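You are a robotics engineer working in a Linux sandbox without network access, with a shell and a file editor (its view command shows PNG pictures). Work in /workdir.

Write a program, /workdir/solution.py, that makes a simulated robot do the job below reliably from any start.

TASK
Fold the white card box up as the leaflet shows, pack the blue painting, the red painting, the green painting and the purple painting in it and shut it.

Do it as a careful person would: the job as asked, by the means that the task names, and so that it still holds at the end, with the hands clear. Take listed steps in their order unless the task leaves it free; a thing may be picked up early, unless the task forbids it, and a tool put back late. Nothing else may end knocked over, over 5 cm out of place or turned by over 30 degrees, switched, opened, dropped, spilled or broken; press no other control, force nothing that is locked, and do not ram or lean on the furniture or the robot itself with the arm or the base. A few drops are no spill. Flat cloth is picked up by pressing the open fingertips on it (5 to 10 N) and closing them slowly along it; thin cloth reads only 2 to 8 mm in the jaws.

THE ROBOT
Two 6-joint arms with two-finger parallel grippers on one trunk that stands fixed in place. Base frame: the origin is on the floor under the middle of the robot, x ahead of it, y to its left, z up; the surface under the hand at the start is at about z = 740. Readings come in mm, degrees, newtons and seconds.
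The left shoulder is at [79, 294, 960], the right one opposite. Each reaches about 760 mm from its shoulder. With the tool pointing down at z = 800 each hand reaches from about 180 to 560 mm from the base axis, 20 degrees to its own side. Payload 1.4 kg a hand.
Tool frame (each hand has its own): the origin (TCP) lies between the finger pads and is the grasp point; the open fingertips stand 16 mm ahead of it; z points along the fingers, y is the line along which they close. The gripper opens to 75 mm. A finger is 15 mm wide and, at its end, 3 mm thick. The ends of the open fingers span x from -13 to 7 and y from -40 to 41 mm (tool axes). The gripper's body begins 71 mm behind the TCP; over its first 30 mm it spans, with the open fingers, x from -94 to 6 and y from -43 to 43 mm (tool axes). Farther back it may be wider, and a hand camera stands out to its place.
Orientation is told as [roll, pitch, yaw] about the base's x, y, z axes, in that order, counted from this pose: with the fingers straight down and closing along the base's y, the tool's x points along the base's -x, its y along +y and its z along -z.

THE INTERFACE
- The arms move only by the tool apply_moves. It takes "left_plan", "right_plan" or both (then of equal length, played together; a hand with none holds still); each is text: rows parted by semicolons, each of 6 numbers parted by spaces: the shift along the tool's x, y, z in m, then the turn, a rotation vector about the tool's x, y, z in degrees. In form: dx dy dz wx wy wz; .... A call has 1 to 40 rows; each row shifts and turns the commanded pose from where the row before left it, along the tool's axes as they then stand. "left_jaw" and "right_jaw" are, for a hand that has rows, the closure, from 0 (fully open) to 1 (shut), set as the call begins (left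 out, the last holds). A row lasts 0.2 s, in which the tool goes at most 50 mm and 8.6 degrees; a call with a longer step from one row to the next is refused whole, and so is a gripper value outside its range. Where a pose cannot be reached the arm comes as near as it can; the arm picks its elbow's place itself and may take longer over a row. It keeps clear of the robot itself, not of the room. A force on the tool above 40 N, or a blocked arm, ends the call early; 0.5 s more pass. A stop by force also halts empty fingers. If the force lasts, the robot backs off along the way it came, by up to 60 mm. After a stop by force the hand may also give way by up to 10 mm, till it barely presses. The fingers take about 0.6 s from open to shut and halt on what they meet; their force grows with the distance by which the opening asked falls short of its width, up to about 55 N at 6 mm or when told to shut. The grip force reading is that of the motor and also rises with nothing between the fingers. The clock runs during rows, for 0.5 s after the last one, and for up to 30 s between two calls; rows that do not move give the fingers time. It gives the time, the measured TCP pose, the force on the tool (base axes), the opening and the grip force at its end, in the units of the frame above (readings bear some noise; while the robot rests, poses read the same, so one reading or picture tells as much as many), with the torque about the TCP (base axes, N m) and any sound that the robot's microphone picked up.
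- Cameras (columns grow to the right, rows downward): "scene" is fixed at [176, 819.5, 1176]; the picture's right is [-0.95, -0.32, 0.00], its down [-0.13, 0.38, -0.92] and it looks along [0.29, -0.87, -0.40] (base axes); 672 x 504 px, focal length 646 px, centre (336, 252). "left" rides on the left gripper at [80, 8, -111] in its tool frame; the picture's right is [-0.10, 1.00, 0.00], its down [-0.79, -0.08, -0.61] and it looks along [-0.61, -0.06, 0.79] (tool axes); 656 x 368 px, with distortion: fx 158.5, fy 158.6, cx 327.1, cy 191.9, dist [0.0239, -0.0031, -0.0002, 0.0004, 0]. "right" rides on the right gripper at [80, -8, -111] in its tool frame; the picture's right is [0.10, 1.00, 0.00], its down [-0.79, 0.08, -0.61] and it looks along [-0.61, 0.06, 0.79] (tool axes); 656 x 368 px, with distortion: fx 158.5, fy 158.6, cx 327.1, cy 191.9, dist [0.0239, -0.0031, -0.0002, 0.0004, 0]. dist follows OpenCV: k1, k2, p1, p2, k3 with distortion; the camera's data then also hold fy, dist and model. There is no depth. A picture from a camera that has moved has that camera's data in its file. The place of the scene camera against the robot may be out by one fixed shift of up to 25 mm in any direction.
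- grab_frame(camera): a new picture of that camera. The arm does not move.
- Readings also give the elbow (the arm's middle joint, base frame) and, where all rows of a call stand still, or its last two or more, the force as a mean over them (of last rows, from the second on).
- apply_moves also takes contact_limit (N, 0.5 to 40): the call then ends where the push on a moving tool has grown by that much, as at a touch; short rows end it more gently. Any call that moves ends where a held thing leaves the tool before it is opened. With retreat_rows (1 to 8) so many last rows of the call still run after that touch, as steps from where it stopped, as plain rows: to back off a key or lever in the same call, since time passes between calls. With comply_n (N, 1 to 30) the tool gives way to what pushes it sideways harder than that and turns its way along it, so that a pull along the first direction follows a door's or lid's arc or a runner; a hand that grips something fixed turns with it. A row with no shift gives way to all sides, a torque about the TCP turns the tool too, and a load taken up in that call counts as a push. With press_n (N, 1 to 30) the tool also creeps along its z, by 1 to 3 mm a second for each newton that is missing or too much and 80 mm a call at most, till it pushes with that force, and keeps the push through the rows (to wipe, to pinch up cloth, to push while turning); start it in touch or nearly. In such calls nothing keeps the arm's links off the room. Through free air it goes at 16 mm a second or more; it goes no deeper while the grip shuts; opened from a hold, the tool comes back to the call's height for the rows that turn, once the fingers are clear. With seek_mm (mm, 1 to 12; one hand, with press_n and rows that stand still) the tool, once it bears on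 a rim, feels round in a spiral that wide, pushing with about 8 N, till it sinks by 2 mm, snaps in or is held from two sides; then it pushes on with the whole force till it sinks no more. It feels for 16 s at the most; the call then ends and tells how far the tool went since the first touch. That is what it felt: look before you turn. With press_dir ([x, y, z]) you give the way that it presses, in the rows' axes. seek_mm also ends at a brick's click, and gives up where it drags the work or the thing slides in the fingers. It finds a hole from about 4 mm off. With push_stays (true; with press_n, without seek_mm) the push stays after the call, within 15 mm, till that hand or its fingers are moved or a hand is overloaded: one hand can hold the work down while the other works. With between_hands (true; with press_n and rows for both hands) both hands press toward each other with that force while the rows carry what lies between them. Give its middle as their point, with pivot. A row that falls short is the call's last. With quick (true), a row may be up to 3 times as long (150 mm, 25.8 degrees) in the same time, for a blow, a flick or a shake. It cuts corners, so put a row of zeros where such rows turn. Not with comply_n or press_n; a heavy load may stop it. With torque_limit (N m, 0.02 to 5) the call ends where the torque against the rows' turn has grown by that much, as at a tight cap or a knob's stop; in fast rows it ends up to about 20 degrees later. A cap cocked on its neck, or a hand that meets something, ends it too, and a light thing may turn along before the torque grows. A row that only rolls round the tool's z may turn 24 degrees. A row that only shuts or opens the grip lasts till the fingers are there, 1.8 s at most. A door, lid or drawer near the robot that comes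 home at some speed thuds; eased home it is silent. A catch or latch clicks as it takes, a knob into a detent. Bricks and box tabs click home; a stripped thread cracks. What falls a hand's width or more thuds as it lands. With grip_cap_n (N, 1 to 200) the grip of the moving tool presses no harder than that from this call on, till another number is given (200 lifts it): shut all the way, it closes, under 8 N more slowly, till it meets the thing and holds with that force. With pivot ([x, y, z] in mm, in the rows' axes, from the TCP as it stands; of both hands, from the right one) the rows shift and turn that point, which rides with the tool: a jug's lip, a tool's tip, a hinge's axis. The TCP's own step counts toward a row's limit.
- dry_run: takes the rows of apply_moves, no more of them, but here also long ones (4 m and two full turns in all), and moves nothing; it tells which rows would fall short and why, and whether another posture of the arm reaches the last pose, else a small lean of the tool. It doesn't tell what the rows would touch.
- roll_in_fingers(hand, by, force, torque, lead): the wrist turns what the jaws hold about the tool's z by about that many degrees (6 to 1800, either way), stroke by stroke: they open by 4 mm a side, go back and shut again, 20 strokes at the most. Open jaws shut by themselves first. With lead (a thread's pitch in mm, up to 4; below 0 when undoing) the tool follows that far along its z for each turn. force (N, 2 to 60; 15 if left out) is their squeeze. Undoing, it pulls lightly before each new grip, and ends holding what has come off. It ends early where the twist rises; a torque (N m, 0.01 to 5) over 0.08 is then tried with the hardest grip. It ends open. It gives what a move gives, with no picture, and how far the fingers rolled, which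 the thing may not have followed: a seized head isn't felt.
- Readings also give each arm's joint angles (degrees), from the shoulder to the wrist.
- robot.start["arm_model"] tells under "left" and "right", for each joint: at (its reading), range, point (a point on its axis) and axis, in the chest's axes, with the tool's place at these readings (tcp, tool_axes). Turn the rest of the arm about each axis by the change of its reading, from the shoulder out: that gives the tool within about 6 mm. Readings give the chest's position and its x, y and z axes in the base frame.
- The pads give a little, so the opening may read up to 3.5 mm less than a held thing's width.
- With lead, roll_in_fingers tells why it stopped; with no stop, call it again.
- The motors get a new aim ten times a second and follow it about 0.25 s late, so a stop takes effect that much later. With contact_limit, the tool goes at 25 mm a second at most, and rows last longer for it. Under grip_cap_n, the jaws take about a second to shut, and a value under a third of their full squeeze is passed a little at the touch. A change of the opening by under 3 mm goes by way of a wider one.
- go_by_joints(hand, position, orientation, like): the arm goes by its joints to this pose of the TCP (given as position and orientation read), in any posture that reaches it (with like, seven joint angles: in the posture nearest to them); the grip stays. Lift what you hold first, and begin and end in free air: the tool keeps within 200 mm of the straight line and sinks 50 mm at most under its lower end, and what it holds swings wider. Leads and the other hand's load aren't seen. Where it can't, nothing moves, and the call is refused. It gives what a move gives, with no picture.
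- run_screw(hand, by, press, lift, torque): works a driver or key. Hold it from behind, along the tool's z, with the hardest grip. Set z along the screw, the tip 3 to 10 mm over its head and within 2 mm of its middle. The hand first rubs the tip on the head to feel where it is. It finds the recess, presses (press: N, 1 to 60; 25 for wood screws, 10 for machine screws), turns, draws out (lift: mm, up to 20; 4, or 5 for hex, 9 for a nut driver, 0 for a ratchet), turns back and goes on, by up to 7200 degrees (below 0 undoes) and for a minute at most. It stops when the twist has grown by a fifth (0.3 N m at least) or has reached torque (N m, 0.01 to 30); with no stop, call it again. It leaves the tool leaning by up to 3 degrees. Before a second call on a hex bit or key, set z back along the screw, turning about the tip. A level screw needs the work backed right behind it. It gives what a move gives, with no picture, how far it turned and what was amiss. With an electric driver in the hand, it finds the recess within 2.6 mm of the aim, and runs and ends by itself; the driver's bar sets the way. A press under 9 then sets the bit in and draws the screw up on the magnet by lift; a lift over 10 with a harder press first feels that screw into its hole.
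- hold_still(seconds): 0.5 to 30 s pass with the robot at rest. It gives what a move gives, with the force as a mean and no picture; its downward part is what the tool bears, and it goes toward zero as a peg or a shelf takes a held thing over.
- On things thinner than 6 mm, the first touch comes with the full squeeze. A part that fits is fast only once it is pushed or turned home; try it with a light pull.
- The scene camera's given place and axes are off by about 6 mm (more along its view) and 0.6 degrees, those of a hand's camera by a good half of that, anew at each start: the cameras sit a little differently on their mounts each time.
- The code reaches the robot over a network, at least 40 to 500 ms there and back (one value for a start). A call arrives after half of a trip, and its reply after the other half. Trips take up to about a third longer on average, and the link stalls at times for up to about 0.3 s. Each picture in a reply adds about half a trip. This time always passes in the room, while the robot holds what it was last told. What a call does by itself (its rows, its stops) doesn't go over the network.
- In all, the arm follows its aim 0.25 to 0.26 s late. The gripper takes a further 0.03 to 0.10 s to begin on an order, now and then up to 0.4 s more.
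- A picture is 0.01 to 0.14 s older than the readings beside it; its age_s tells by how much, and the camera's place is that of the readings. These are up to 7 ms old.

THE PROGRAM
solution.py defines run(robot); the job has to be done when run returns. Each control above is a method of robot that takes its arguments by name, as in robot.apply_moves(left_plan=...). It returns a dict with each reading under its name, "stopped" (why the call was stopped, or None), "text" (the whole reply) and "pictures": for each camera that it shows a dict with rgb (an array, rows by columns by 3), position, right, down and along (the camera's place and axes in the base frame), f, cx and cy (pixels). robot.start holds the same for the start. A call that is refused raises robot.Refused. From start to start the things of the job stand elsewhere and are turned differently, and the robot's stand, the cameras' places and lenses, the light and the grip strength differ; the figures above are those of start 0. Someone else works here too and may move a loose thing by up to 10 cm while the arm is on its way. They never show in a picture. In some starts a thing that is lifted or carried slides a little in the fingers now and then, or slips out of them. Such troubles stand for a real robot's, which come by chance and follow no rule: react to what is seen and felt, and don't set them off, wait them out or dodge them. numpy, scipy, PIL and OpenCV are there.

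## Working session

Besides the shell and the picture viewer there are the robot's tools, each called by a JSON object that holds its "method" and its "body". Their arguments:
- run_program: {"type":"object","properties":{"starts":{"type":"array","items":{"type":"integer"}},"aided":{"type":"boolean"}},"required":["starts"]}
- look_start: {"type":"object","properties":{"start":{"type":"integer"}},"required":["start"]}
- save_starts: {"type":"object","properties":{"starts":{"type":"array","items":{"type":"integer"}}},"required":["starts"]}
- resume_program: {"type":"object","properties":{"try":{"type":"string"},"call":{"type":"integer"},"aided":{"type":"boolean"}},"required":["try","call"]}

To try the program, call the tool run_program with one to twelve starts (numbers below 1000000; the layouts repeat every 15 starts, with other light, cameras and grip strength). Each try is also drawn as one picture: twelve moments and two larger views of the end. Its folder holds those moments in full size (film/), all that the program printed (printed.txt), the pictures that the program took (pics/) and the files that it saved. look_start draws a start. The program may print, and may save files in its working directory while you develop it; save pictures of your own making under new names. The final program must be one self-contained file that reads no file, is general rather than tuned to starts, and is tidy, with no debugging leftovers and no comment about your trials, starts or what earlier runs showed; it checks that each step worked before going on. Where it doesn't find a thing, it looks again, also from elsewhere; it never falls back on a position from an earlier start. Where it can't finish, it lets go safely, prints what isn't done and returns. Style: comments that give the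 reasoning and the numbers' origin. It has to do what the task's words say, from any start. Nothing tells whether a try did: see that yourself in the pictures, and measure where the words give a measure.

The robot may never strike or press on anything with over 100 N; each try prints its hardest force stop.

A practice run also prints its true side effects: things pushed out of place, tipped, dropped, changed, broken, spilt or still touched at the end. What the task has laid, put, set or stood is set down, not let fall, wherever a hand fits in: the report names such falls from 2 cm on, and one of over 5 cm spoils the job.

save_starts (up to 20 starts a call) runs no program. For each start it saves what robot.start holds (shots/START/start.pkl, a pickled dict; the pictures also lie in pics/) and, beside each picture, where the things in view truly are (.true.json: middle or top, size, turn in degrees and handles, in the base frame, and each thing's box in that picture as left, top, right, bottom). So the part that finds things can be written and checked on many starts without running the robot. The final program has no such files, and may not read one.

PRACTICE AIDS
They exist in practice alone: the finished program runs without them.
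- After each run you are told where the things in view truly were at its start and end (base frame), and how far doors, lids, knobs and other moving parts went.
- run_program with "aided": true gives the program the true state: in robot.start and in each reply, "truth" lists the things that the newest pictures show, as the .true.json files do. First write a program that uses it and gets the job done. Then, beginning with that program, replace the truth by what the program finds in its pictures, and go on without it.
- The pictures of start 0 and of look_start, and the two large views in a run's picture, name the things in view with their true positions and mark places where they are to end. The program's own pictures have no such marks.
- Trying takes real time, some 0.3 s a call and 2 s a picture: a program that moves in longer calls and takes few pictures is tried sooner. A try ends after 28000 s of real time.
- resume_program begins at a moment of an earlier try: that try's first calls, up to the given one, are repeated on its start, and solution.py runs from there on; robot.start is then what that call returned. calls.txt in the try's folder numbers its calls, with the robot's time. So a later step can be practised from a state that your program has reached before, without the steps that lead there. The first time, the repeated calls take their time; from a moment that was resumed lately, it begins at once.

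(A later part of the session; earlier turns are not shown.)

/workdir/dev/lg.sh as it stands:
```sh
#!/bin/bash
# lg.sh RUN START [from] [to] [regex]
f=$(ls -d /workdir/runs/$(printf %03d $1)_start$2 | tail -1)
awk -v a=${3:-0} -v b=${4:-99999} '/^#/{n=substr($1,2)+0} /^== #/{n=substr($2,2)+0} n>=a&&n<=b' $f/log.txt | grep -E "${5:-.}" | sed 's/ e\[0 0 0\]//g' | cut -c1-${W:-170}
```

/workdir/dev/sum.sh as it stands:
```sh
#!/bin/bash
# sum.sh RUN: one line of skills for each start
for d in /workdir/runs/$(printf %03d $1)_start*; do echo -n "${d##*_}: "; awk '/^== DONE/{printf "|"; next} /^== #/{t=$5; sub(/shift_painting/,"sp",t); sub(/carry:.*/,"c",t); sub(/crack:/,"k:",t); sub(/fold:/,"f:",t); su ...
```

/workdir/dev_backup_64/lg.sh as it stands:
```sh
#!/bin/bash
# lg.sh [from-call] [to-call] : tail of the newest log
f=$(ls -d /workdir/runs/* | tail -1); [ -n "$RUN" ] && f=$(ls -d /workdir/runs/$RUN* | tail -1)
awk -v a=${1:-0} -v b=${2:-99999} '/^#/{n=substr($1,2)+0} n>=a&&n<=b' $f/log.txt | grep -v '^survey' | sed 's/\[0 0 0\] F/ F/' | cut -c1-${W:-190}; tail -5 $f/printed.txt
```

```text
truly, at the end (base frame, mm): white card box middle [410.0, -41.0, 741.0], turned 0.0 degrees; white card box inside top [410.0, -39.0, 743.0], turned 0.0 degrees; yellow divider middle [323.0, -525.0, 785.0], turned -90.0 degrees; red divider middle [365.0, -525.0, 785.0], turned -90.0 degrees; blue divider middle [405.0, -525.0, 785.0], turned -90.0 degrees; red divider middle [447.0, -525.0, 785.0], turned -90.0 degrees; divider rack middle [406.0, -525.0, 751.0], turned -90.0 degrees; yellow divider middle [489.0, -525.0, 785.0], turned -90.0 degrees; gold roller middle [326.0, 629.0, 761.0], turned 37.0 degrees; white card box left front ear middle [345.0, -106.0, 763.0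], turned to 89.5 degrees (shut 90.0, open 0.0); silver roller middle [391.0, 640.0, 761.0], turned 8.0 degrees; white card box wall top middle [410.0, -107.0, 785.0], turned to 86.3 degrees (shut 90.0, open 0.0); white card box front wall middle [410.0, -110.0, 763.0], turned to 89.3 degrees (shut 90.0, open 0.0); roller rest middle [396.0, 640.0, 746.0], turned -90.0 degrees; white card box inner wall middle [410.0, -103.0, 764.0], turned to 92.8 degrees (shut 90.0, open 0.0); hand wheel middle [464.0, 640.0, 769.0], turned 180.0 degrees
truly, parts that move: white card box right back ear turns from 90 (shut) to 0 (open) degrees: 0 at the start, -16.6 to 165.6 on the way, 89.6 at the end; white card box right lid wing turns from 90 (shut) to 0 (open) degrees: 0 at the start, -0.1 to 172 on the way, 89 at the end; white card box right side turns from 90 (shut) to 0 (open) degrees: 0 at the start, 0 to 142.2 on the way, 88.8 at the end; white card box lid flap turns from 90 (shut) to 0 (open) degrees: 0 at the start, -0.1 to 115.3 on the way, 84.7 at the end; white card box left lid wing turns from 90 (shut) to 0 (open) degrees: 0 at the start, -0.1 to 172 on the way, 93.4 at the end; white card box back wall turns from 90 (shut) to 0 (open) degrees: -0 at the start, -3 to 90.6 on the way, 88 at the end; white card box lid turns from 90 (shut) to 0 (open) degrees: 0 at the start, -1 to 94.9 on the way, 94.9 at the end; white card box right front ear turns from 90 (shut) to 0 (open) degrees: -0 at the start, -16.6 to 163.4 on the way, 89.5 at the end
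The box is folded, packed and shut.

start 7: the program ran to its end; ended at 1276 s after 561 calls; force stops 0; side effects: none; picture: runs/070_start7/film.png
truly, at the start (base frame, mm): white card box middle [393.0, 11.0, 741.0], turned -110.0 degrees; blue painting middle [491.0, 309.0, 748.0], turned -37.0 degrees; white card box inside top [395.0, 11.0, 743.0], turned -110.0 degrees; red painting middle [422.0, -237.0, 748.0], turned 59.0 degrees; green painting middle [634.0, 142.0, 748.0], turned -37.0 degrees; purple painting middle [321.0, -185.0, 748.0], turned 87.0 degrees; white card box right side middle [355.0, -95.0, 741.0], turned to 0.0 degrees (shut 90.0, open 0.0); white card box right front ear middle [268.0, -63.0, 741.0], turned to -0.0 degrees (shut 90.0, open 0.0); white card box right back ear middle [439.0, -126.0, 741.0], turned to 0.0 degrees (shut 90.0, open 0.0); white card box inner wall middle [262.0, 60.0, 741.0], turned to -0.0 degrees (shut 90.0, open 0.0); white card box wall top middle [285.0, 51.0, 741.0], turned to -0.0 degrees (shut 90.0, open 0.0); white card box front wall middle [308.0, 43.0, 741.0], turned to -0.0 degrees (shut 90.0, open 0.0); white card box left front ear middle [345.0, 149.0, 741.0], turned to -0.0 degrees (shut 90.0, open 0.0); white card box back wall middle [479.0, -20.0, 741.0], turned to -0.0 degrees (shut 90.0, open 0.0); white card box right lid wing middle [526.0, -147.0, 741.0], turned to 0.0 degrees (shut 90.0, open 0.0); white card box left side middle [432.0, 118.0, 741.0], turned to 0.0 degrees (shut 90.0, open 0.0)
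truly, at the end (base frame, mm): white card box middle [318.0, -1.0, 742.0], turned -90.0 degrees; blue painting middle [334.0, 359.0, 748.0], turned -1.0 degrees; white card box inside top [319.0, -1.0, 743.0], turned -90.0 degrees; red painting middle [337.0, -360.0, 748.0], turned -1.0 degrees; green painting middle [442.0, 359.0, 748.0], turned 1.0 degrees; purple painting middle [446.0, -360.0, 748.0], turned 0.0 degrees; yellow divider middle [373.0, -575.0, 785.0], turned -90.0 degrees; red divider middle [415.0, -575.0, 785.0], turned -90.0 degrees; gold roller middle [376.0, 579.0, 761.0], turned 37.0 degrees; blue divider middle [455.0, -575.0, 785.0], turned -90.0 degrees; silver roller middle [441.0, 590.0, 761.0], turned 8.0 degrees; divider rack middle [456.0, -575.0, 751.0], turned -90.0 degrees; red divider middle [497.0, -575.0, 785.0], turned -90.0 degrees; roller rest middle [446.0, 590.0, 746.0], turned -90.0 degrees; white card box left side middle [317.0, 95.0, 763.0], turned to 79.9 degrees (shut 90.0, open 0.0); white card box right side middle [318.0, -94.0, 763.0], turned to 83.7 degrees (shut 90.0, open 0.0)
truly, parts that move: white card box right side turns from 90 (shut) to 0 (open) degrees: 0 at the start, -0.1 to 142 on the way, 83.7 at the end; white card box right front ear turns from 90 (shut) to 0 (open) degrees: -0 at the start, -16.3 to 162.6 on the way, 86.2 at the end; white card box right back ear turns from 90 (shut) to 0 (open) degrees: 0 at the start, -16.3 to 165.6 on the way, 90 at the end; white card box inner wall turns from 90 (shut) to 0 (open) degrees: -0 at the start, -0.2 to 111 on the way, 64 at the end; white card box wall top turns from 90 (shut) to 0 (open) degrees: -0 at the start, -0.5 to 89 on the way, 47.4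 at the end; white card box front wall turns from 90 (shut) to 0 (open) degrees: -0 at the start, -1.9 to 91.1 on the way, 51.1 at the end; white card box left front ear turns from 90 (shut) to 0 (open) degrees: -0 at the start, -8.3 to 162.9 on the way, 86 at the end; white card box back wall turns from 90 (shut) to 0 (open) degrees: -0 at the start, -0.6 to 8 on the way, -0.1 at the end
Trying again, as the box is not to be seen.
Not done: fold the flap up; crease the back wall; pack the paintings; shut the box (the box is not to be seen).

start 8: the program ran to its end; ended at 1374 s after 661 calls; force stops 0; side effects: none; picture: runs/070_start8/film.png
truly, at the start (base frame, mm): white card box middle [465.0, 70.0, 741.0], turned -79.0 degrees; blue painting middle [616.0, 289.0, 748.0], turned 116.0 degrees; white card box inside top [467.0, 70.0, 743.0], turned -79.0 degrees; red painting middle [475.0, -248.0, 748.0], turned 107.0 degrees; green painting middle [414.0, 404.0, 748.0], turned 158.0 degrees; purple painting middle [424.0, -136.0, 748.0], turned -13.0 degrees; white card box left front ear middle [352.0, 162.0, 741.0], turned to -0.0 degrees (shut 90.0, open 0.0); white card box inner wall middle [328.0, 42.0, 741.0], turned to 0.0 degrees (shut 90.0, open 0.0); white card box right front ear middle [396.0, -59.0, 741.0], turned to -0.0 degrees (shut 90.0, open 0.0); white card box wall top middle [352.0, 47.0, 741.0], turned to -0.0 degrees (shut 90.0, open 0.0); white card box left side middle [443.0, 181.0, 741.0], turned to 0.0 degrees (shut 90.0, open 0.0); white card box front wall middle [376.0, 52.0, 741.0], turned to -0.0 degrees (shut 90.0, open 0.0); white card box right side middle [487.0, -41.0, 741.0], turned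 to 0.0 degrees (shut 90.0, open 0.0); white card box left back ear middle [532.0, 198.0, 741.0], turned to 0.0 degrees (shut 90.0, open 0.0); white card box back wall middle [554.0, 87.0, 741.0], turned to -0.0 degrees (shut 90.0, open 0.0); white card box right back ear middle [575.0, -24.0, 741.0], turned to 0.0 degrees (shut 90.0, open 0.0)
truly, at the end (base frame, mm): white card box middle [420.0, -93.0, 741.0], turned -2.0 degrees; blue painting middle [382.0, -88.0, 751.0], turned 85.0 degrees; green painting middle [384.0, -86.0, 767.0], turned -93.0 degrees; purple painting middle [454.0, -89.0, 767.0], turned 87.0 degrees; yellow divider middle [373.0, -525.0, 785.0], turned -90.0 degrees; red divider middle [415.0, -525.0, 785.0], turned -90.0 degrees; blue divider middle [455.0, -525.0, 785.0], turned -90.0 degrees; divider rack middle [456.0, -525.0, 751.0], turned -90.0 degrees; red divider middle [497.0, -525.0, 785.0], turned -90.0 degrees; white card box wall top middle [417.0, -159.0, 785.0], turned to 80.0 degrees (shut 90.0, open 0.0); white card box front wall middle [417.0, -163.0, 763.0], turned to 89.4 degrees (shut 90.0, open 0.0); white card box inner wall middle [417.0, -155.0, 765.0], turned to 98.9 degrees (shut 90.0, open 0.0); yellow divider middle [539.0, -525.0, 785.0], turned -90.0 degrees; gold roller middle [376.0, 629.0, 761.0], turned 37.0 degrees; white card box left side middle [328.0, -90.0, 763.0], turned to 88.5 degrees (shut 90.0, open 0.0); silver roller middle [441.0, 640.0, 761.0], turned 8.0 degrees
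truly, parts that move: white card box left front ear turns from 90 (shut) to 0 (open) degrees: -0 at the start, -10.8 to 162.8 on the way, 89.5 at the end; white card box inner wall turns from 90 (shut) to 0 (open) degrees: 0 at the start, -0.2 to 110 on the way, 98.9 at the end; white card box right front ear turns from 90 (shut) to 0 (open) degrees: -0 at the start, -14.9 to 162.8 on the way, 89.5 at the end; white card box wall top turns from 90 (shut) to 0 (open) degrees: -0 at the start, -0.5 to 97.7 on the way, 80 at the end; white card box left side turns from 90 (shut) to 0 (open) degrees: 0 at the start, -0.1 to 139.7 on the way, 88.5 at the end; white card box front wall turns from 90 (shut) to 0 (open) degrees: -0 at the start, -2.7 to 91.2 on the way, 89.4 at the end; white card box right side turns from 90 (shut) to 0 (open) degrees: 0 at the start, -0.1 to 141.5 on the way, 88.5 at the end; white card box left back ear turns from 90 (shut) to 0 (open) degrees: 0 at the start, -10.8 to 165.8 on the way, 89.2 at the end
Trying again, as the box is not to be seen.
Not done: shut the box (the box is not to be seen).

start 10: the program ran to its end; ended at 1481 s after 676 calls; force stops 0; side effects: none; picture: runs/070_start10/film.png
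truly, at the start (base frame, mm): white card box middle [409.0, -18.0, 741.0], turned -79.0 degrees; blue painting middle [331.0, 164.0, 748.0], turned 169.0 degrees; white card box inside top [410.0, -17.0, 743.0], turned -79.0 degrees; red painting middle [345.0, -243.0, 748.0], turned -155.0 degrees; green painting middle [403.0, 275.0, 748.0], turned -48.0 degrees; purple painting middle [489.0, -228.0, 748.0], turned 155.0 degrees; white card box right front ear middle [339.0, -146.0, 741.0], turned to -0.0 degrees (shut 90.0, open 0.0); white card box right side middle [430.0, -129.0, 741.0], turned to 0.0 degrees (shut 90.0, open 0.0); white card box left front ear middle [296.0, 76.0, 741.0], turned to -0.0 degrees (shut 90.0, open 0.0); white card box front wall middle [320.0, -35.0, 741.0], turned to -0.0 degrees (shut 90.0, open 0.0); white card box wall top middle [295.0, -39.0, 741.0], turned to -0.0 degrees (shut 90.0, open 0.0); white card box left side middle [387.0, 93.0, 741.0], turned to 0.0 degrees (shut 90.0, open 0.0); white card box inner wall middle [271.0, -44.0, 741.0], turned to -0.0 degrees (shut 90.0, open 0.0); white card box right back ear middle [518.0, -112.0, 741.0], turned to 0.0 degrees (shut 90.0, open 0.0); white card box left back ear middle [476.0, 110.0, 741.0], turned to 0.0 degrees (shut 90.0, open 0.0); white card box back wall middle [498.0, -1.0, 741.0], turned to -0.0 degrees (shut 90.0, open 0.0)
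truly, at the end (base frame, mm): yellow divider middle [373.0, -575.0, 785.0], turned -90.0 degrees; red divider middle [415.0, -575.0, 785.0], turned -90.0 degrees; gold roller middle [376.0, 579.0, 761.0], turned 37.0 degrees; blue divider middle [455.0, -575.0, 785.0], turned -90.0 degrees; silver roller middle [441.0, 590.0, 761.0], turned 8.0 degrees; divider rack middle [456.0, -575.0, 751.0], turned -90.0 degrees; red divider middle [497.0, -575.0, 785.0], turned -90.0 degrees; roller rest middle [446.0, 590.0, 746.0], turned -90.0 degrees; white card box wall top middle [413.0, -107.0, 785.0], turned to 80.8 degrees (shut 90.0, open 0.0); white card box front wall middle [413.0, -111.0, 763.0], turned to 89.4 degrees (shut 90.0, open 0.0); hand wheel middle [514.0, 590.0, 769.0], turned 180.0 degrees; yellow divider middle [539.0, -575.0, 785.0], turned -90.0 degrees; white card box inner wall middle [413.0, -104.0, 764.0], turned to 98.3 degrees (shut 90.0, open 0.0); white card box left side middle [322.0, -40.0, 763.0], turned to 89.7 degrees (shut 90.0, open 0.0); white card box left lid wing middle [328.0, -35.0, 765.0], turned to 96.0 degrees (shut 90.0, open 0.0); white card box lid middle [414.0, -34.0, 781.0], turned to 95.5 degrees (shut 90.0, open 0.0)
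truly, parts that move: white card box right front ear turns from 90 (shut) to 0 (open) degrees: -0 at the start, -9.3 to 162.8 on the way, 89.5 at the end; white card box right side turns from 90 (shut) to 0 (open) degrees: 0 at the start, 0 to 139.1 on the way, 88.4 at the end; white card box left front ear turns from 90 (shut) to 0 (open) degrees: -0 at the start, -14.4 to 162.9 on the way, 89.5 at the end; white card box front wall turns from 90 (shut) to 0 (open) degrees: -0 at the start, -1.2 to 91.5 on the way, 89.4 at the end; white card box wall top turns from 90 (shut) to 0 (open) degrees: -0 at the start, -0.5 to 95.9 on the way, 80.8 at the end; white card box left side turns from 90 (shut) to 0 (open) degrees: 0 at the start, -0.1 to 141.3 on the way, 89.7 at the end; white card box inner wall turns from 90 (shut) to 0 (open) degrees: -0 at the start, -0.2 to 109.6 on the way, 98.3 at the end; white card box right back ear turns from 90 (shut) to 0 (open) degrees: 0 at the start, -9.3 to 164.8 on the way, 89.5 at the end
Trying again, as the box is not to be seen.
The box is folded, packed and shut.

start 11: the program ran to its end; ended at 1310 s after 666 calls; force stops 0; side effects: none; picture: runs/070_start11/film.png
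truly, at the start (base frame, mm): white card box middle [419.0, 59.0, 741.0], turned -93.0 degrees; blue painting middle [480.0, 423.0, 748.0], turned 13.0 degrees; white card box inside top [421.0, 59.0, 743.0], turned -93.0 degrees; red painting middle [381.0, -156.0, 748.0], turned -24.0 degrees; green painting middle [660.0, 245.0, 748.0], turned 160.0 degrees; purple painting middle [558.0, -181.0, 748.0], turned 65.0 degrees; white card box left front ear middle [332.0, 176.0, 741.0], turned to -0.0 degrees (shut 90.0, open 0.0); white card box left side middle [424.0, 172.0, 741.0], turned to 0.0 degrees (shut 90.0, open 0.0); yellow divider middle [373.0, -525.0, 785.0], turned -90.0 degrees; white card box front wall middle [329.0, 63.0, 741.0], turned to -0.0 degrees (shut 90.0, open 0.0); white card box wall top middle [304.0, 64.0, 741.0], turned to -0.0 degrees (shut 90.0, open 0.0); white card box left back ear middle [514.0, 168.0, 741.0], turned to 0.0 degrees (shut 90.0, open 0.0); red divider middle [415.0, -525.0, 785.0], turned -90.0 degrees; white card box inner wall middle [279.0, 66.0, 741.0], turned to 0.0 degrees (shut 90.0, open 0.0); blue divider middle [455.0, -525.0, 785.0], turned -90.0 degrees; white card box back wall middle [510.0, 55.0, 741.0], turned to -0.0 degrees (shut 90.0, open 0.0)
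truly, at the end (base frame, mm): white card box middle [403.0, -88.0, 741.0], turned 0.0 degrees; blue painting middle [369.0, -89.0, 751.0], turned 89.0 degrees; green painting middle [367.0, -86.0, 767.0], turned -90.0 degrees; yellow divider middle [373.0, -525.0, 785.0], turned -90.0 degrees; red divider middle [415.0, -525.0, 785.0], turned -90.0 degrees; blue divider middle [455.0, -525.0, 785.0], turned -90.0 degrees; divider rack middle [456.0, -525.0, 751.0], turned -90.0 degrees; white card box wall top middle [403.0, -154.0, 785.0], turned to 80.4 degrees (shut 90.0, open 0.0); red divider middle [497.0, -525.0, 785.0], turned -90.0 degrees; white card box front wall middle [403.0, -157.0, 763.0], turned to 89.4 degrees (shut 90.0, open 0.0); white card box inner wall middle [403.0, -150.0, 765.0], turned to 98.5 degrees (shut 90.0, open 0.0); yellow divider middle [539.0, -525.0, 785.0], turned -90.0 degrees; gold roller middle [376.0, 629.0, 761.0], turned 37.0 degrees; white card box left side middle [311.0, -88.0, 763.0], turned to 88.6 degrees (shut 90.0, open 0.0); silver roller middle [441.0, 640.0, 761.0], turned 8.0 degrees; roller rest middle [446.0, 640.0, 746.0], turned -90.0 degrees
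truly, parts that move: white card box left front ear turns from 90 (shut) to 0 (open) degrees: -0 at the start, -13.4 to 162.6 on the way, 89.5 at the end; white card box left side turns from 90 (shut) to 0 (open) degrees: 0 at the start, -0.1 to 140.9 on the way, 88.6 at the end; white card box front wall turns from 90 (shut) to 0 (open) degrees: -0 at the start, -2.8 to 91.7 on the way, 89.4 at the end; white card box wall top turns from 90 (shut) to 0 (open) degrees: -0 at the start, -1.3 to 90.9 on the way, 80.4 at the end; white card box left back ear turns from 90 (shut) to 0 (open) degrees: 0 at the start, -13.4 to 164.3 on the way, 89.1 at the end; white card box inner wall turns from 90 (shut) to 0 (open) degrees: 0 at the start, -0.7 to 110.5 on the way, 98.5 at the end; white card box back wall turns from 90 (shut) to 0 (open) degrees: -0 at the start, -3.1 to 90.8 on the way, 51 at the end; white card box right side turns from 90 (shut) to 0 (open) degrees: 0 at the start, 0 to 142.4 on the way, 88.5 at the end
Trying again, as a place is out of reach.
Trying again, as a place is out of reach.
The box is folded, packed and shut.

start 12: the program ran to its end; ended at 1305 s after 702 calls; force stops 0; side effects: none; picture: runs/070_start12/film.png
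truly, at the start (base frame, mm): white card box middle [409.0, -47.0, 741.0], turned -87.0 degrees; blue painting middle [384.0, 156.0, 748.0], turned -102.0 degrees; white card box inside top [411.0, -47.0, 743.0], turned -87.0 degrees; red painting middle [397.0, -256.0, 748.0], turned -43.0 degrees; green painting middle [569.0, 176.0, 748.0], turned 149.0 degrees; purple painting middle [515.0, -259.0, 748.0], turned -26.0 degrees; white card box right side middle [415.0, -160.0, 741.0], turned to 0.0 degrees (shut 90.0, open 0.0); white card box right front ear middle [322.0, -165.0, 741.0], turned to -0.0 degrees (shut 90.0, open 0.0); white card box right back ear middle [505.0, -155.0, 741.0], turned to 0.0 degrees (shut 90.0, open 0.0); white card box left front ear middle [310.0, 61.0, 741.0], turned to -0.0 degrees (shut 90.0, open 0.0); white card box front wall middle [318.0, -52.0, 741.0], turned to -0.0 degrees (shut 90.0, open 0.0); white card box wall top middle [293.0, -53.0, 741.0], turned to -0.0 degrees (shut 90.0, open 0.0); white card box left side middle [403.0, 66.0, 741.0], turned to 0.0 degrees (shut 90.0, open 0.0); white card box inner wall middle [269.0, -54.0, 741.0], turned to 0.0 degrees (shut 90.0, open 0.0); white card box back wall middle [499.0, -42.0, 741.0], turned to -0.0 degrees (shut 90.0, open 0.0); white card box right lid wing middle [593.0, -141.0, 741.0], turned to 0.0 degrees (shut 90.0, open 0.0)
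truly, at the end (base frame, mm): white card box middle [422.0, -49.0, 741.0], turned 0.0 degrees; white card box wall top middle [422.0, -115.0, 785.0], turned to 80.5 degrees (shut 90.0, open 0.0); white card box front wall middle [422.0, -118.0, 763.0], turned to 89.4 degrees (shut 90.0, open 0.0); white card box back wall middle [422.0, 21.0, 763.0], turned to 88.3 degrees (shut 90.0, open 0.0); white card box inner wall middle [422.0, -111.0, 764.0], turned to 98.5 degrees (shut 90.0, open 0.0); white card box lid middle [422.0, -42.0, 781.0], turned to 94.7 degrees (shut 90.0, open 0.0); white card box right side middle [514.0, -48.0, 763.0], turned to 89.6 degrees (shut 90.0, open 0.0); white card box left lid wing middle [337.0, -45.0, 765.0], turned to 97.1 degrees (shut 90.0, open 0.0); white card box left side middle [330.0, -49.0, 763.0], turned to 89.6 degrees (shut 90.0, open 0.0); card box leaflet middle [841.0, -42.0, 873.0], turned -92.0 degrees
truly, parts that move: white card box right side turns from 90 (shut) to 0 (open) degrees: 0 at the start, -0.1 to 140.4 on the way, 89.6 at the end; white card box right front ear turns from 90 (shut) to 0 (open) degrees: -0 at the start, -12.3 to 162.8 on the way, 89.5 at the end; white card box right back ear turns from 90 (shut) to 0 (open) degrees: 0 at the start, -12.3 to 165.8 on the way, 89.4 at the end; white card box left front ear turns from 90 (shut) to 0 (open) degrees: -0 at the start, -10.9 to 162.9 on the way, 89.5 at the end; white card box front wall turns from 90 (shut) to 0 (open) degrees: -0 at the start, -1.7 to 91.7 on the way, 89.4 at the end; white card box wall top turns from 90 (shut) to 0 (open) degrees: -0 at the start, -1 to 99.2 on the way, 80.5 at the end; white card box left side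 turns from 90 (shut) to 0 (open) degrees: 0 at the start, -0.1 to 139.7 on the way, 89.6 at the end; white card box inner wall turns from 90 (shut) to 0 (open) degrees: 0 at the start, -0.6 to 109.8 on the way, 98.5 at the end
Trying again, as the box is not to be seen.

start 14: the program ran to its end; ended at 1453 s after 691 calls; force stops 1, the hardest at 40 N; side effects: none; picture: runs/070_start14/film.png
truly, at the start (base frame, mm): white card box middle [401.0, 11.0, 741.0], turned -97.0 degrees; blue painting middle [395.0, 281.0, 748.0], turned -84.0 degrees; white card box inside top [403.0, 11.0, 743.0], turned -97.0 degrees; red painting middle [284.0, -218.0, 748.0], turned -170.0 degrees; green painting middle [282.0, 236.0, 748.0], turned 124.0 degrees; purple painting middle [444.0, -189.0, 748.0], turned -126.0 degrees; white card box right front ear middle [295.0, -89.0, 741.0], turned to -0.0 degrees (shut 90.0, open 0.0); white card box left front ear middle [324.0, 135.0, 741.0], turned to -0.0 degrees (shut 90.0, open 0.0); white card box right side middle [387.0, -101.0, 741.0], turned to 0.0 degrees (shut 90.0, open 0.0); white card box left side middle [416.0, 123.0, 741.0], turned to 0.0 degrees (shut 90.0, open 0.0); white card box front wall middle [311.0, 23.0, 741.0], turned to -0.0 degrees (shut 90.0, open 0.0); white card box wall top middle [287.0, 26.0, 741.0], turned to -0.0 degrees (shut 90.0, open 0.0); white card box inner wall middle [263.0, 29.0, 741.0], turned to 0.0 degrees (shut 90.0, open 0.0); white card box right back ear middle [476.0, -113.0, 741.0], turned to 0.0 degrees (shut 90.0, open 0.0); white card box left back ear middle [506.0, 111.0, 741.0], turned to 0.0 degrees (shut 90.0, open 0.0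); white card box back wall middle [491.0, -1.0, 741.0], turned to -0.0 degrees (shut 90.0, open 0.0)
truly, at the end (base frame, mm): white card box middle [408.0, -36.0, 741.0], turned -1.0 degrees; white card box inside top [408.0, -35.0, 743.0], turned -1.0 degrees; yellow divider middle [323.0, -575.0, 785.0], turned -90.0 degrees; red divider middle [365.0, -575.0, 785.0], turned -90.0 degrees; gold roller middle [326.0, 579.0, 761.0], turned 37.0 degrees; blue divider middle [405.0, -575.0, 785.0], turned -90.0 degrees; silver roller middle [391.0, 590.0, 761.0], turned 8.0 degrees; red divider middle [447.0, -575.0, 785.0], turned -90.0 degrees; divider rack middle [406.0, -575.0, 751.0], turned -90.0 degrees; roller rest middle [396.0, 590.0, 746.0], turned -90.0 degrees; yellow divider middle [489.0, -575.0, 785.0], turned -90.0 degrees; hand wheel middle [464.0, 590.0, 769.0], turned 180.0 degrees; white card box left front ear middle [342.0, -101.0, 763.0], turned to 89.5 degrees (shut 90.0, open 0.0); white card box wall top middle [407.0, -102.0, 785.0], turned to 80.9 degrees (shut 90.0, open 0.0); white card box front wall middle [407.0, -106.0, 763.0], turned to 89.4 degrees (shut 90.0, open 0.0); white card box inner wall middle [407.0, -99.0, 764.0], turned to 98.1 degrees (shut 90.0, open 0.0)
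truly, parts that move: white card box right front ear turns from 90 (shut) to 0 (open) degrees: -0 at the start, -10.6 to 163.4 on the way, 89.5 at the end; white card box left front ear turns from 90 (shut) to 0 (open) degrees: -0 at the start, -17.4 to 162.9 on the way, 89.5 at the end; white card box right side turns from 90 (shut) to 0 (open) degrees: 0 at the start, 0 to 139.6 on the way, 88.4 at the end; white card box left side turns from 90 (shut) to 0 (open) degrees: 0 at the start, 0 to 142.4 on the way, 88.6 at the end; white card box front wall turns from 90 (shut) to 0 (open) degrees: -0 at the start, -1.8 to 91.2 on the way, 89.4 at the end; white card box wall top turns from 90 (shut) to 0 (open) degrees: -0 at the start, -0.7 to 97.6 on the way, 80.9 at the end; white card box inner wall turns from 90 (shut) to 0 (open) degrees: 0 at the start, -0.3 to 110.1 on the way, 98.1 at the end; white card box right back ear turns from 90 (shut) to 0 (open) degrees: 0 at the start, -10.6 to 165.7 on the way, 89.3 at the end
Trying again, as stopped in row 3 (right hand): the force on the tool passed its limit at 40 N (the readings are from after the stop); the commanded pose is now the measured one.
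The box is folded, packed and shut.
```

```bash
cd /workdir/dev; ./sum.sh 70; for s in 4 5 8 10 11 12 14; do tail -1 ../runs/070_start$s/log.txt; done
```

```text
start0: calibrate |sp:blue sp:green sp:red sp:purple |k:sideR k:sideL f:sideR f:sideL f:sideL |c c t:earR t:heelR c c t:heelR c c t:earL t:heelL |c heave:front c crease_roll roll_front R#408 |c R#444 !! Not done: fold the wings up t815 cpu62
start1: calibrate |sp:blue sp:green MV sp:green sp:red sp:purple |k:sideR k:sideL f:sideR f:sideL f:sideL |c t:earR t:heelR c t:earL c t:heelR c t:heelL |c heave:front c crease_roll roll_front R#368 |c c R#400 !! Not done: fold the wings up t806 cpu66
start10: calibrate |sp:green sp:red sp:purple sp:blue |k:sideR k:sideL f:sideR f:sideL |c t:earR t:heelR c t:earL t:heelL |c heave:front c crease_roll roll_front |c c c k:wingR k:wingL f:wingR f:wingR f:wingL |c heave:flap f:flap |raise_back |c sp:blue sp:red sp:green sp:purple |c MV c R#631 shut shut MV |!! The box is folded, packed a t1480 cpu105
start11: calibrate |sp:green R#55 sp:green R#79 sp:green sp:purple sp:red |k:sideR k:sideL f:sideR f:sideL |c t:earR t:heelR c t:earL t:heelL |c heave:front c crease_roll roll_front |c k:wingR MV k:wingR k:wingL f:wingR f:wingL |c heave:flap f:flap |raise_back |c sp:blue sp:red sp:green sp:purple |c shut |!! The box is folded, packed a t1310 cpu90
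start12: calibrate |sp:purple sp:red sp:green sp:blue |k:sideR k:sideL f:sideR f:sideR f:sideL f:sideL |c t:earR t:heelR c t:earL t:heelL |c heave:front c crease_roll roll_front |c k:wingR k:wingL f:wingR f:wingL f:wingL |c heave:flap f:flap |raise_back |c sp:blue sp:red sp:green sp:purple MV sp:purple MV sp:purple |c shut shut R#685 shut MV shut HALT t1305 cpu101
start14: calibrate |sp:blue sp:green sp:red sp:purple |k:sideR k:sideL f:sideR f:sideL R#163 f:sideL |c t:earR t:heelR c t:earL t:heelL |c heave:front c crease_roll roll_front |c k:wingR MV k:wingR k:wingL f:wingR f:wingR f:wingL |c heave:flap f:flap f:flap |raise_back |c sp:blue sp:red MV sp:red sp:green MV sp:green sp:purple |c shut |!! The box is folded, packed a t1453 cpu90
start2: calibrate |sp:purple sp:blue sp:red MV sp:red sp:green |k:sideR k:sideL f:sideR f:sideL |c c c t:earR t:heelR c c c c HALT t519 cpu39
start3: calibrate |sp:red sp:purple |drag:430,0,-90 k:sideR k:sideL f:sideR f:sideR f:sideL |c t:earR t:heelR c t:earL t:heelL |c heave:front c crease_roll roll_front |c c c k:wingR k:wingL f:wingR f:wingL heave:wingL R#442 heave:wingL R#455 heave:wingL R#468 f:wingR f:wingR f:wingR HALT t1033 cpu60
start4: calibrate |sp:blue sp:green sp:red sp:purple |k:sideR k:sideL f:sideR f:sideR f:sideL f:sideL |c t:earR t:heelR c t:earL t:heelL |c heave:front c crease_roll roll_front R#351 c roll_front |c MV c k:wingR k:wingL f:wingR f:wingR f:wingL f:wingL |c heave:flap f:flap |raise_back MV raise_back |c sp:blue sp:red sp:green sp:purple |c shut |!! The box is folded, packed a t1668 cpu116
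start5: calibrate |sp:green sp:blue sp:purple sp:red MV sp:red MV sp:red |drag:430,0,90 k:sideR k:sideL f:sideR f:sideL |c c c t:earR t:heelR c c c t:earL t:heelL |c heave:front c crease_roll roll_front |c k:wingR k:wingL f:wingR f:wingR f:wingL f:wingL |c heave:flap f:flap |raise_back |c sp:blue sp:red sp:green sp:purple |c MV c shut MV shut |!! The box is folded, packed a t1336 cpu102
start7: calibrate |sp:blue sp:red sp:purple sp:green |k:sideR k:sideL f:sideR f:sideR f:sideL |c t:earR t:heelR c t:earL t:heelL |c heave:front c crease_roll roll_front |c k:wingR k:wingL f:wingR f:wingR f:wingL f:wingL f:wingL |c R#543 !! Not done: fold the flap up; t1276 cpu80
start8: calibrate |sp:blue sp:red sp:purple |k:sideR k:sideL f:sideR f:sideR f:sideL |c t:earR t:heelR c t:earL t:heelL |c heave:front c crease_roll roll_front |c k:wingR k:wingL f:wingR f:wingL |c heave:flap f:flap |raise_back |c sp:blue sp:red sp:green sp:purple |c shut MV shut c R#644 !! Not done: shut the box (the t1374 cpu95
END t1668 cpu116 {'earL': 90, 'inner': 95, 'top': 84, 'front': 89, 'sideL': 89, 'back': 87, 'sideR': 89, 'earR': 90, 'heelL': 90, 'wingL': 98, 'lid': 96, 'heelR': 90, 'wingR': 97, 'flap': 84}
END t1336 cpu102 {'heelR': 90, 'wingR': 89, 'sideR': 89, 'flap': 85, 'wingL': 93, 'back': 88, 'lid': 95, 'earR': 90, 'heelL': 89, 'front': 89, 'sideL': 89, 'top': 86, 'inner': 93, 'earL': 90}
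END t1374 cpu95 {'earL': 90, 'inner': 99, 'earR': 90, 'top': 80, 'sideL': 88, 'front': 89, 'sideR': 88, 'heelL': 89, 'back': 50, 'heelR': 89, 'lid': 48, 'wingL': 98, 'wingR': 87, 'flap': 55}
END t1480 cpu105 {'earR': 90, 'sideR': 88, 'earL': 90, 'front': 89, 'top': 81, 'sideL': 90, 'inner': 98, 'heelR': 90, 'heelL': 90, 'back': 87, 'lid': 96, 'wingL': 96, 'wingR': 95, 'flap': 84}
END t1310 cpu90 {'earL': 90, 'sideL': 89, 'front': 89, 'top': 80, 'heelL': 89, 'inner': 98, 'back': 51, 'sideR': 88, 'earR': 90, 'heelR': 89, 'lid': 41, 'wingL': 95, 'wingR': 87, 'flap': 37}
END t1305 cpu101 {'sideR': 90, 'earR': 90, 'heelR': 89, 'earL': 90, 'front': 89, 'top': 80, 'sideL': 90, 'inner': 98, 'back': 88, 'wingR': 96, 'heelL': 90, 'lid': 95, 'wingL': 97, 'flap': 85}
END t1453 cpu90 {'earR': 90, 'earL': 90, 'sideR': 88, 'sideL': 89, 'front': 89, 'top': 81, 'inner': 98, 'heelR': 89, 'heelL': 89, 'back': 87, 'wingL': 97, 'lid': 96, 'wingR': 97, 'flap': 84}
```

View /workdir/runs/070_start5/film.png

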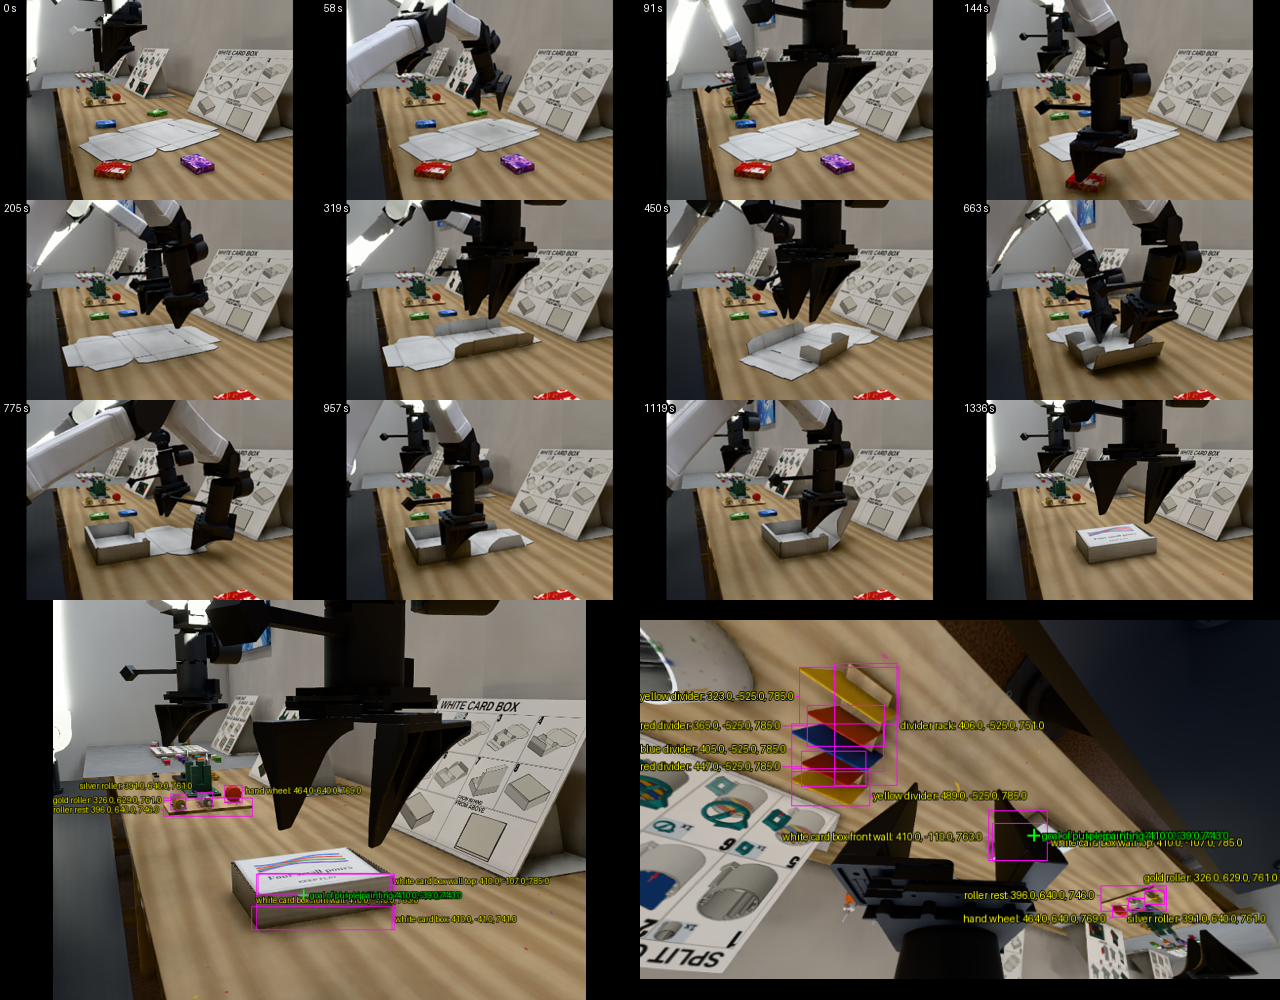

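```bash
cd /workdir/dev; for s in 0 1 4; do echo "--- $s"; n=$(grep -m1 '== .*roll_front' ../runs/070_start$s/log.txt | sed 's/== #\([0-9]*\).*/\1/'); W=200 ./lg.sh 70 $s $((n-3)) $((n+30)) | grep -v PAINT | sed 's/roll_front//'; done
```

```text
--- 0
#395 crease_roll r[-8 -112 8] F[-4 -3 16] w19 earL=84 earR=86 inner=11 top=89 front=-0
#396 crease_roll r[-9 -123 76] e[-1 -2 -2] F[0 1 -1] w40 inner=1 top=44 front=14
#398 LOOK 393 0.86 d0.7 0.8s move 0.8 err [-5.3 5.3] 0.8 front=14(14) top=46(44)
== #398 t686 cpu50 
#399  r[-7 -169 76] e[1 0 0] F[-1 0 0] w40 
#400  r[-8 -172 30] e[0 -3 0] F[0 0 1] w40 
#401  r[-10 -118 53] e[-2 5 1] F[1 -1 0] w40 top=56 front=42
#402  r[-10 -90 56] e[-1 6 -1] F[-1 -2 0] w40 inner=3 top=64 front=63
#403  r[-9 -66 55] e[-1 7 -1] F[-2 -3 1] w40 earL=96 earR=92 front=82
#404  r[-9 -55 50] e[-1 5 -2] F[1 -3 3] w40 earL=109 earR=104 sideL=79 inner=4 front=91
#405  r[-9 -52 45] e[-1 1 0] F[-2 -3 6] w40 earL=112 earR=107 sideL=82 inner=10 top=68 front=92
#406  r[-9 -52 44] e[-1 0 9] F[-1 -4 10] w40 sideL=84 inner=14 top=69
#407  r[-9 -51 43] e[-1 3 18] F[-1 -4 15] w32 sideR=90 earR=111 sideL=90 inner=13 top=82
#408  r[-8 -55 47] e[1 6 25] F[0 -2 18] w0 earL=108 sideR=88 earR=105 sideL=88 inner=7 box(393 -54 741 y5 t0)
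!! Trying again, as the inner wall slipped out of the fingers.
== #408 t706 cpu50 recover
#409 recover l[-39 54 9] e[2 0 4] F[-1 0 -1] w14 r[-7 -56 50] e[1 -1 4] F[0 0 2] w14 earL=96 sideR=85 earR=93 sideL=84 inner=11 top=75 front=84 heelL=88
#410 recover l[-19 76 65] e[-1 0 -2] F[0 0 -1] w14 r[-9 -60 114] e[-1 -2 -3] F[0 0 -1] w14 earL=84 sideR=80 earR=85 sideL=77 inner=8 top=46 front=51 box(389 -24 741 y4 t0)
#412 LOOK 390 0.79 d0.9 1.1s move 32.0 err [-5.2 5.1] 0.8 front?=53(51) top?=86(46) inner?=96(8)
#413 recover r[-47 -136 112] e[-2 -2 -3] F[1 1 0] w75 
#414 recover l[-2 59 113] e[-1 1 -2] F[-1 -1 -1] w75 
#416 LOOK 328 0.74 d0.9 0.1s move 0.1 err [-5.1 5.1] 0.8 front?=51(51) top?=85(46) inner?=95(8)
#417 recover l[-62 405 182] e[-2 0 2] F[2 -1 0] w75 
#418 recover r[44 -151 117] e[-1 0 2] F[-2 0 -1] w75 
#419 recover l[69 71 116] e[-1 -1 1] F[-2 1 0] w75 
#421 LOOK 260 0.66 d1.0 0.9s move 2.0 err [-4.9 3.1] 0.8 front?=111(51) top?=85(46) inner?=96(8)
#422 recover l[-59 407 184] e[2 1 4] F[1 1 0] w75 
#423 recover r[-83 -157 114] e[-2 1 -1] F[2 0 0] w75 
#424 recover l[-64 102 115] e[-6 0 -1] F[-2 0 0] w75 
#426 LOOK 330 0.71 d1.1 0.1s move 3.6 err [-6.2 6.1] 0.9 front?=57(51) top?=85(46) inner?=96(8)
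== DONE lock_front #428
== #428 t745 cpu53 carry:310,0,-90
--- 1
#355 crease_roll r[-4 -112 7] e[4 3 0] F[1 -1 16] w19 earL=86 inner=11 top=87 front=-0 earR=86
#356 crease_roll r[-8 -124 76] e[1 0 -2] F[0 0 -1] w40 inner=1 top=44 front=15
#358 LOOK 340 0.85 d0.7 1.1s move 1.6 err [5.2 3.8] -0.5 front=16(15) top=44(44)
== #358 t700 cpu53 
#359  r[-7 -168 78] e[1 1 1] F[-2 0 0] w40 
#360  r[-8 -168 32] e[0 1 0] F[0 1 1] w40 
#361  r[-9 -117 53] e[-1 5 1] F[2 -2 -1] w40 top=55 front=43
#362  r[-6 -89 57] e[2 7 0] F[0 -2 0] w40 inner=3 top=61 front=65
#363  r[-6 -64 56] e[2 8 0] F[1 -2 1] w40 earL=91 inner=4 top=62 front=81 earR=89
#364  r[-5 -53 50] e[3 7 -2] F[0 -2 2] w40 earL=104 sideL=81 top=64 front=90 sideR=82 earR=102
#365  r[-6 -50 45] e[2 4 1] F[-2 -3 5] w40 earL=107 inner=12 sideL=83 top=65 front=92 sideR=83 earR=105
#366  r[-6 -50 43] e[2 3 8] F[-2 -3 9] w40 inner=21 sideL=84
#367  r[-6 -50 43] e[2 4 18] F[-1 -6 15] w32 earL=106 sideL=88 top=76 sideR=88
#368  r[-5 -61 48] F[3 0 4] w0 earL=88 inner=17 sideL=84 top=72 front=79 sideR=84 earR=88 box(382 -50 741 y5 t0)
 TEXT #368 ['stopped in row 3 (right hand): the force on the tool passed its limit at 40 N (the readings are from after the stop); the commanded pose is now the measured one']
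!! Trying again, as stopped in row 3 (right hand): the force on the tool passed its limit at 40 N (the readings are from after the stop); the commanded pose is now the measured one.
== #368 t721 cpu53 recover
#369 recover l[4 47 7] e[6 0 1] F[1 -1 1] w14 r[-6 -64 49] e[0 -2 0] F[1 0 4] w14 earL=92 top=70 front=83 earR=92 heelR=94 box(381 -48 741 y5 t0)
#370 recover l[-3 84 65] e[-1 3 -3] F[1 0 -1] w14 r[-5 -65 109] e[1 -3 -9] F[-1 -1 0] w14 earL=86 inner=15 sideL=79 top=48 front=51 sideR=80 earR=85 box(377 -24 741 y5 t0)
#372 LOOK 378 0.79 d0.8 0.9s move 29.2 err [4.6 4. ] 0.5 front?=53(51) top=87(48) inner=96(15)
#373 recover l[-2 62 112] e[-1 4 -3] F[-1 1 -1] w74 r[-35 -130 107] e[-3 -1 -8] F[1 1 -1] w75 
#377 LOOK 320 0.73 d1.0 0.8s move 1.3 err [4.1 3.1] 0.4 front=125(51) top=86(48) inner?=96(15)
== DONE lock_front #379
== #379 t732 cpu56 carry:310,0,-90
== #379 t732 cpu56 carry:345,-10,-42
#380 carry:345,-1 r[97 3 73] e[2 0 1] F[0 0 0] w36 l[-53 409 181] e[0 3 2] F[1 -1 1] w74 
#382 LOOK 273 0.63 d0.9 1.0s move 3.6 err [1.9 5. ] 0.1 front=89(51) top=82(48) inner=98(15) sideR=89(80) sideL=89(79)
#383 carry:345,-1 r[95 3 20] e[0 -1 -1] F[2 1 1] w36 
#384 carry:345,-1 r[92 2 18] e[-3 -1 -4] F[-2 -1 1] w15 
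#385 carry:345,-1 r[31 -53 24] e[-4 1 -4] F[2 0 -2] w3 back=0 sideR=84 box(338 -17 745 y-41 t2)
#386 carry:345,-1 r[95 6 21] e[-3 -1 -2] F[0 -2 1] w30 sideR=81 box(337 -17 742 y-41 t0)
#387 carry:345,-1 r[99 -12 66] e[0 0 -2] F[0 2 -1] w30 
--- 4
#338 crease_roll r[-8 -109 8] e[-1 3 0] F[-1 -2 17] w20 earL=86 inner=11 top=92 front=-0 earR=86
#339 crease_roll r[-10 -122 75] e[-2 0 -3] F[-1 1 -1] w40 inner=1 top=47 front=14
#341 LOOK 336 0.84 d0.7 2.1s move 1.8 err [-4.6 -0.7] 0.3 front=14(14) top=50(47)
== #341 t757 cpu48 
#342  r[-10 -168 77] e[-2 0 0] F[-1 0 0] w40 
#343  r[-9 -168 31] e[-1 -1 -1] F[1 0 0] w40 
#344  r[-11 -118 52] e[-3 4 0] F[1 -1 -1] w39 top=58 front=40
#345  r[-10 -89 56] e[-2 7 -1] F[-2 -2 0] w39 inner=2 top=62 front=63
#346  r[-9 -65 54] e[-1 8 -2] F[-1 -2 2] w39 earL=92 inner=4 top=69 front=77
#347  r[-9 -54 49] e[-1 6 -4] F[1 -2 4] w39 earL=105 inner=5 front=86 sideL=80 earR=93
#348  r[-9 -49 44] e[-1 4 -1] F[-1 -2 6] w40 earL=113 inner=8 top=71 front=91 sideL=83 sideR=85 earR=100
#349  r[-9 -49 35] e[-1 4 0] F[-2 -2 7] w40 inner=13 top=85 sideL=92 sideR=89
#350  r[-9 -50 40] e[-1 4 15] F[-2 -6 15] w33 inner=14 earR=99
#351  r[-8 -57 46] e[1 5 24] F[0 -2 18] w0 earL=107 inner=3 top=87 sideL=89 earR=104
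!! Trying again, as the inner wall slipped out of the fingers.
== #351 t784 cpu48 recover
#352 recover l[3 49 9] e[5 -3 4] F[0 1 -1] w14 r[-7 -56 49] e[1 0 4] F[1 -1 1] w14 earL=97 inner=6 top=78 front=85 sideL=85 sideR=86 earR=92
#353 recover l[-2 84 68] F[1 -1 -1] w14 r[-11 -61 114] e[-2 -2 -2] F[0 1 -2] w14 earL=86 inner=4 top=48 front=52 sideL=78 sideR=84 earR=86 box(382 -19 741 y3 t0)
#355 LOOK 344 0.73 d0.8 0.9s move 33.0 err [-4. 0.4] 0.7 front?=59(52) top?=86(48) inner?=96(4)
#356 recover l[-4 58 116] e[-1 1 1] F[-1 1 0] w75 r[-44 -135 116] e[0 0 1] F[0 1 0] w75 
#358 LOOK 318 0.68 d1.0 0.9s move 1.6 err [-4.8 -0.8] 0.6 front?=52(52) top=87(48) inner?=97(4)
#359 recover l[-62 406 183] e[0 2 3] F[1 0 0] w75 
#360 recover r[42 -151 113] e[-3 0 -2] F[-2 0 0] w75 
#361 recover l[67 71 115] e[-1 -2 0] F[-3 3 -1] w75 
#363 LOOK 243 0.66 d1.1 0.8s move 2.6 err [-2.9 1. ] 0.6 front=50(52) top?=87(48) inner?=95(4)
#367 LOOK 255 0.80 d1.0 1.0s move 0.7 err [-3.3 1.2] 0.6 front=50(52) inner?=9(4)
#368 recover l[-63 402 183] e[1 1 3] F[1 0 1] w75 
#369 recover r[-44 -141 116] e[-1 2 2] F[1 0 0] w75 
#370 recover l[-4 49 115] e[-1 -2 0] F[1 -1 0] w75 
```

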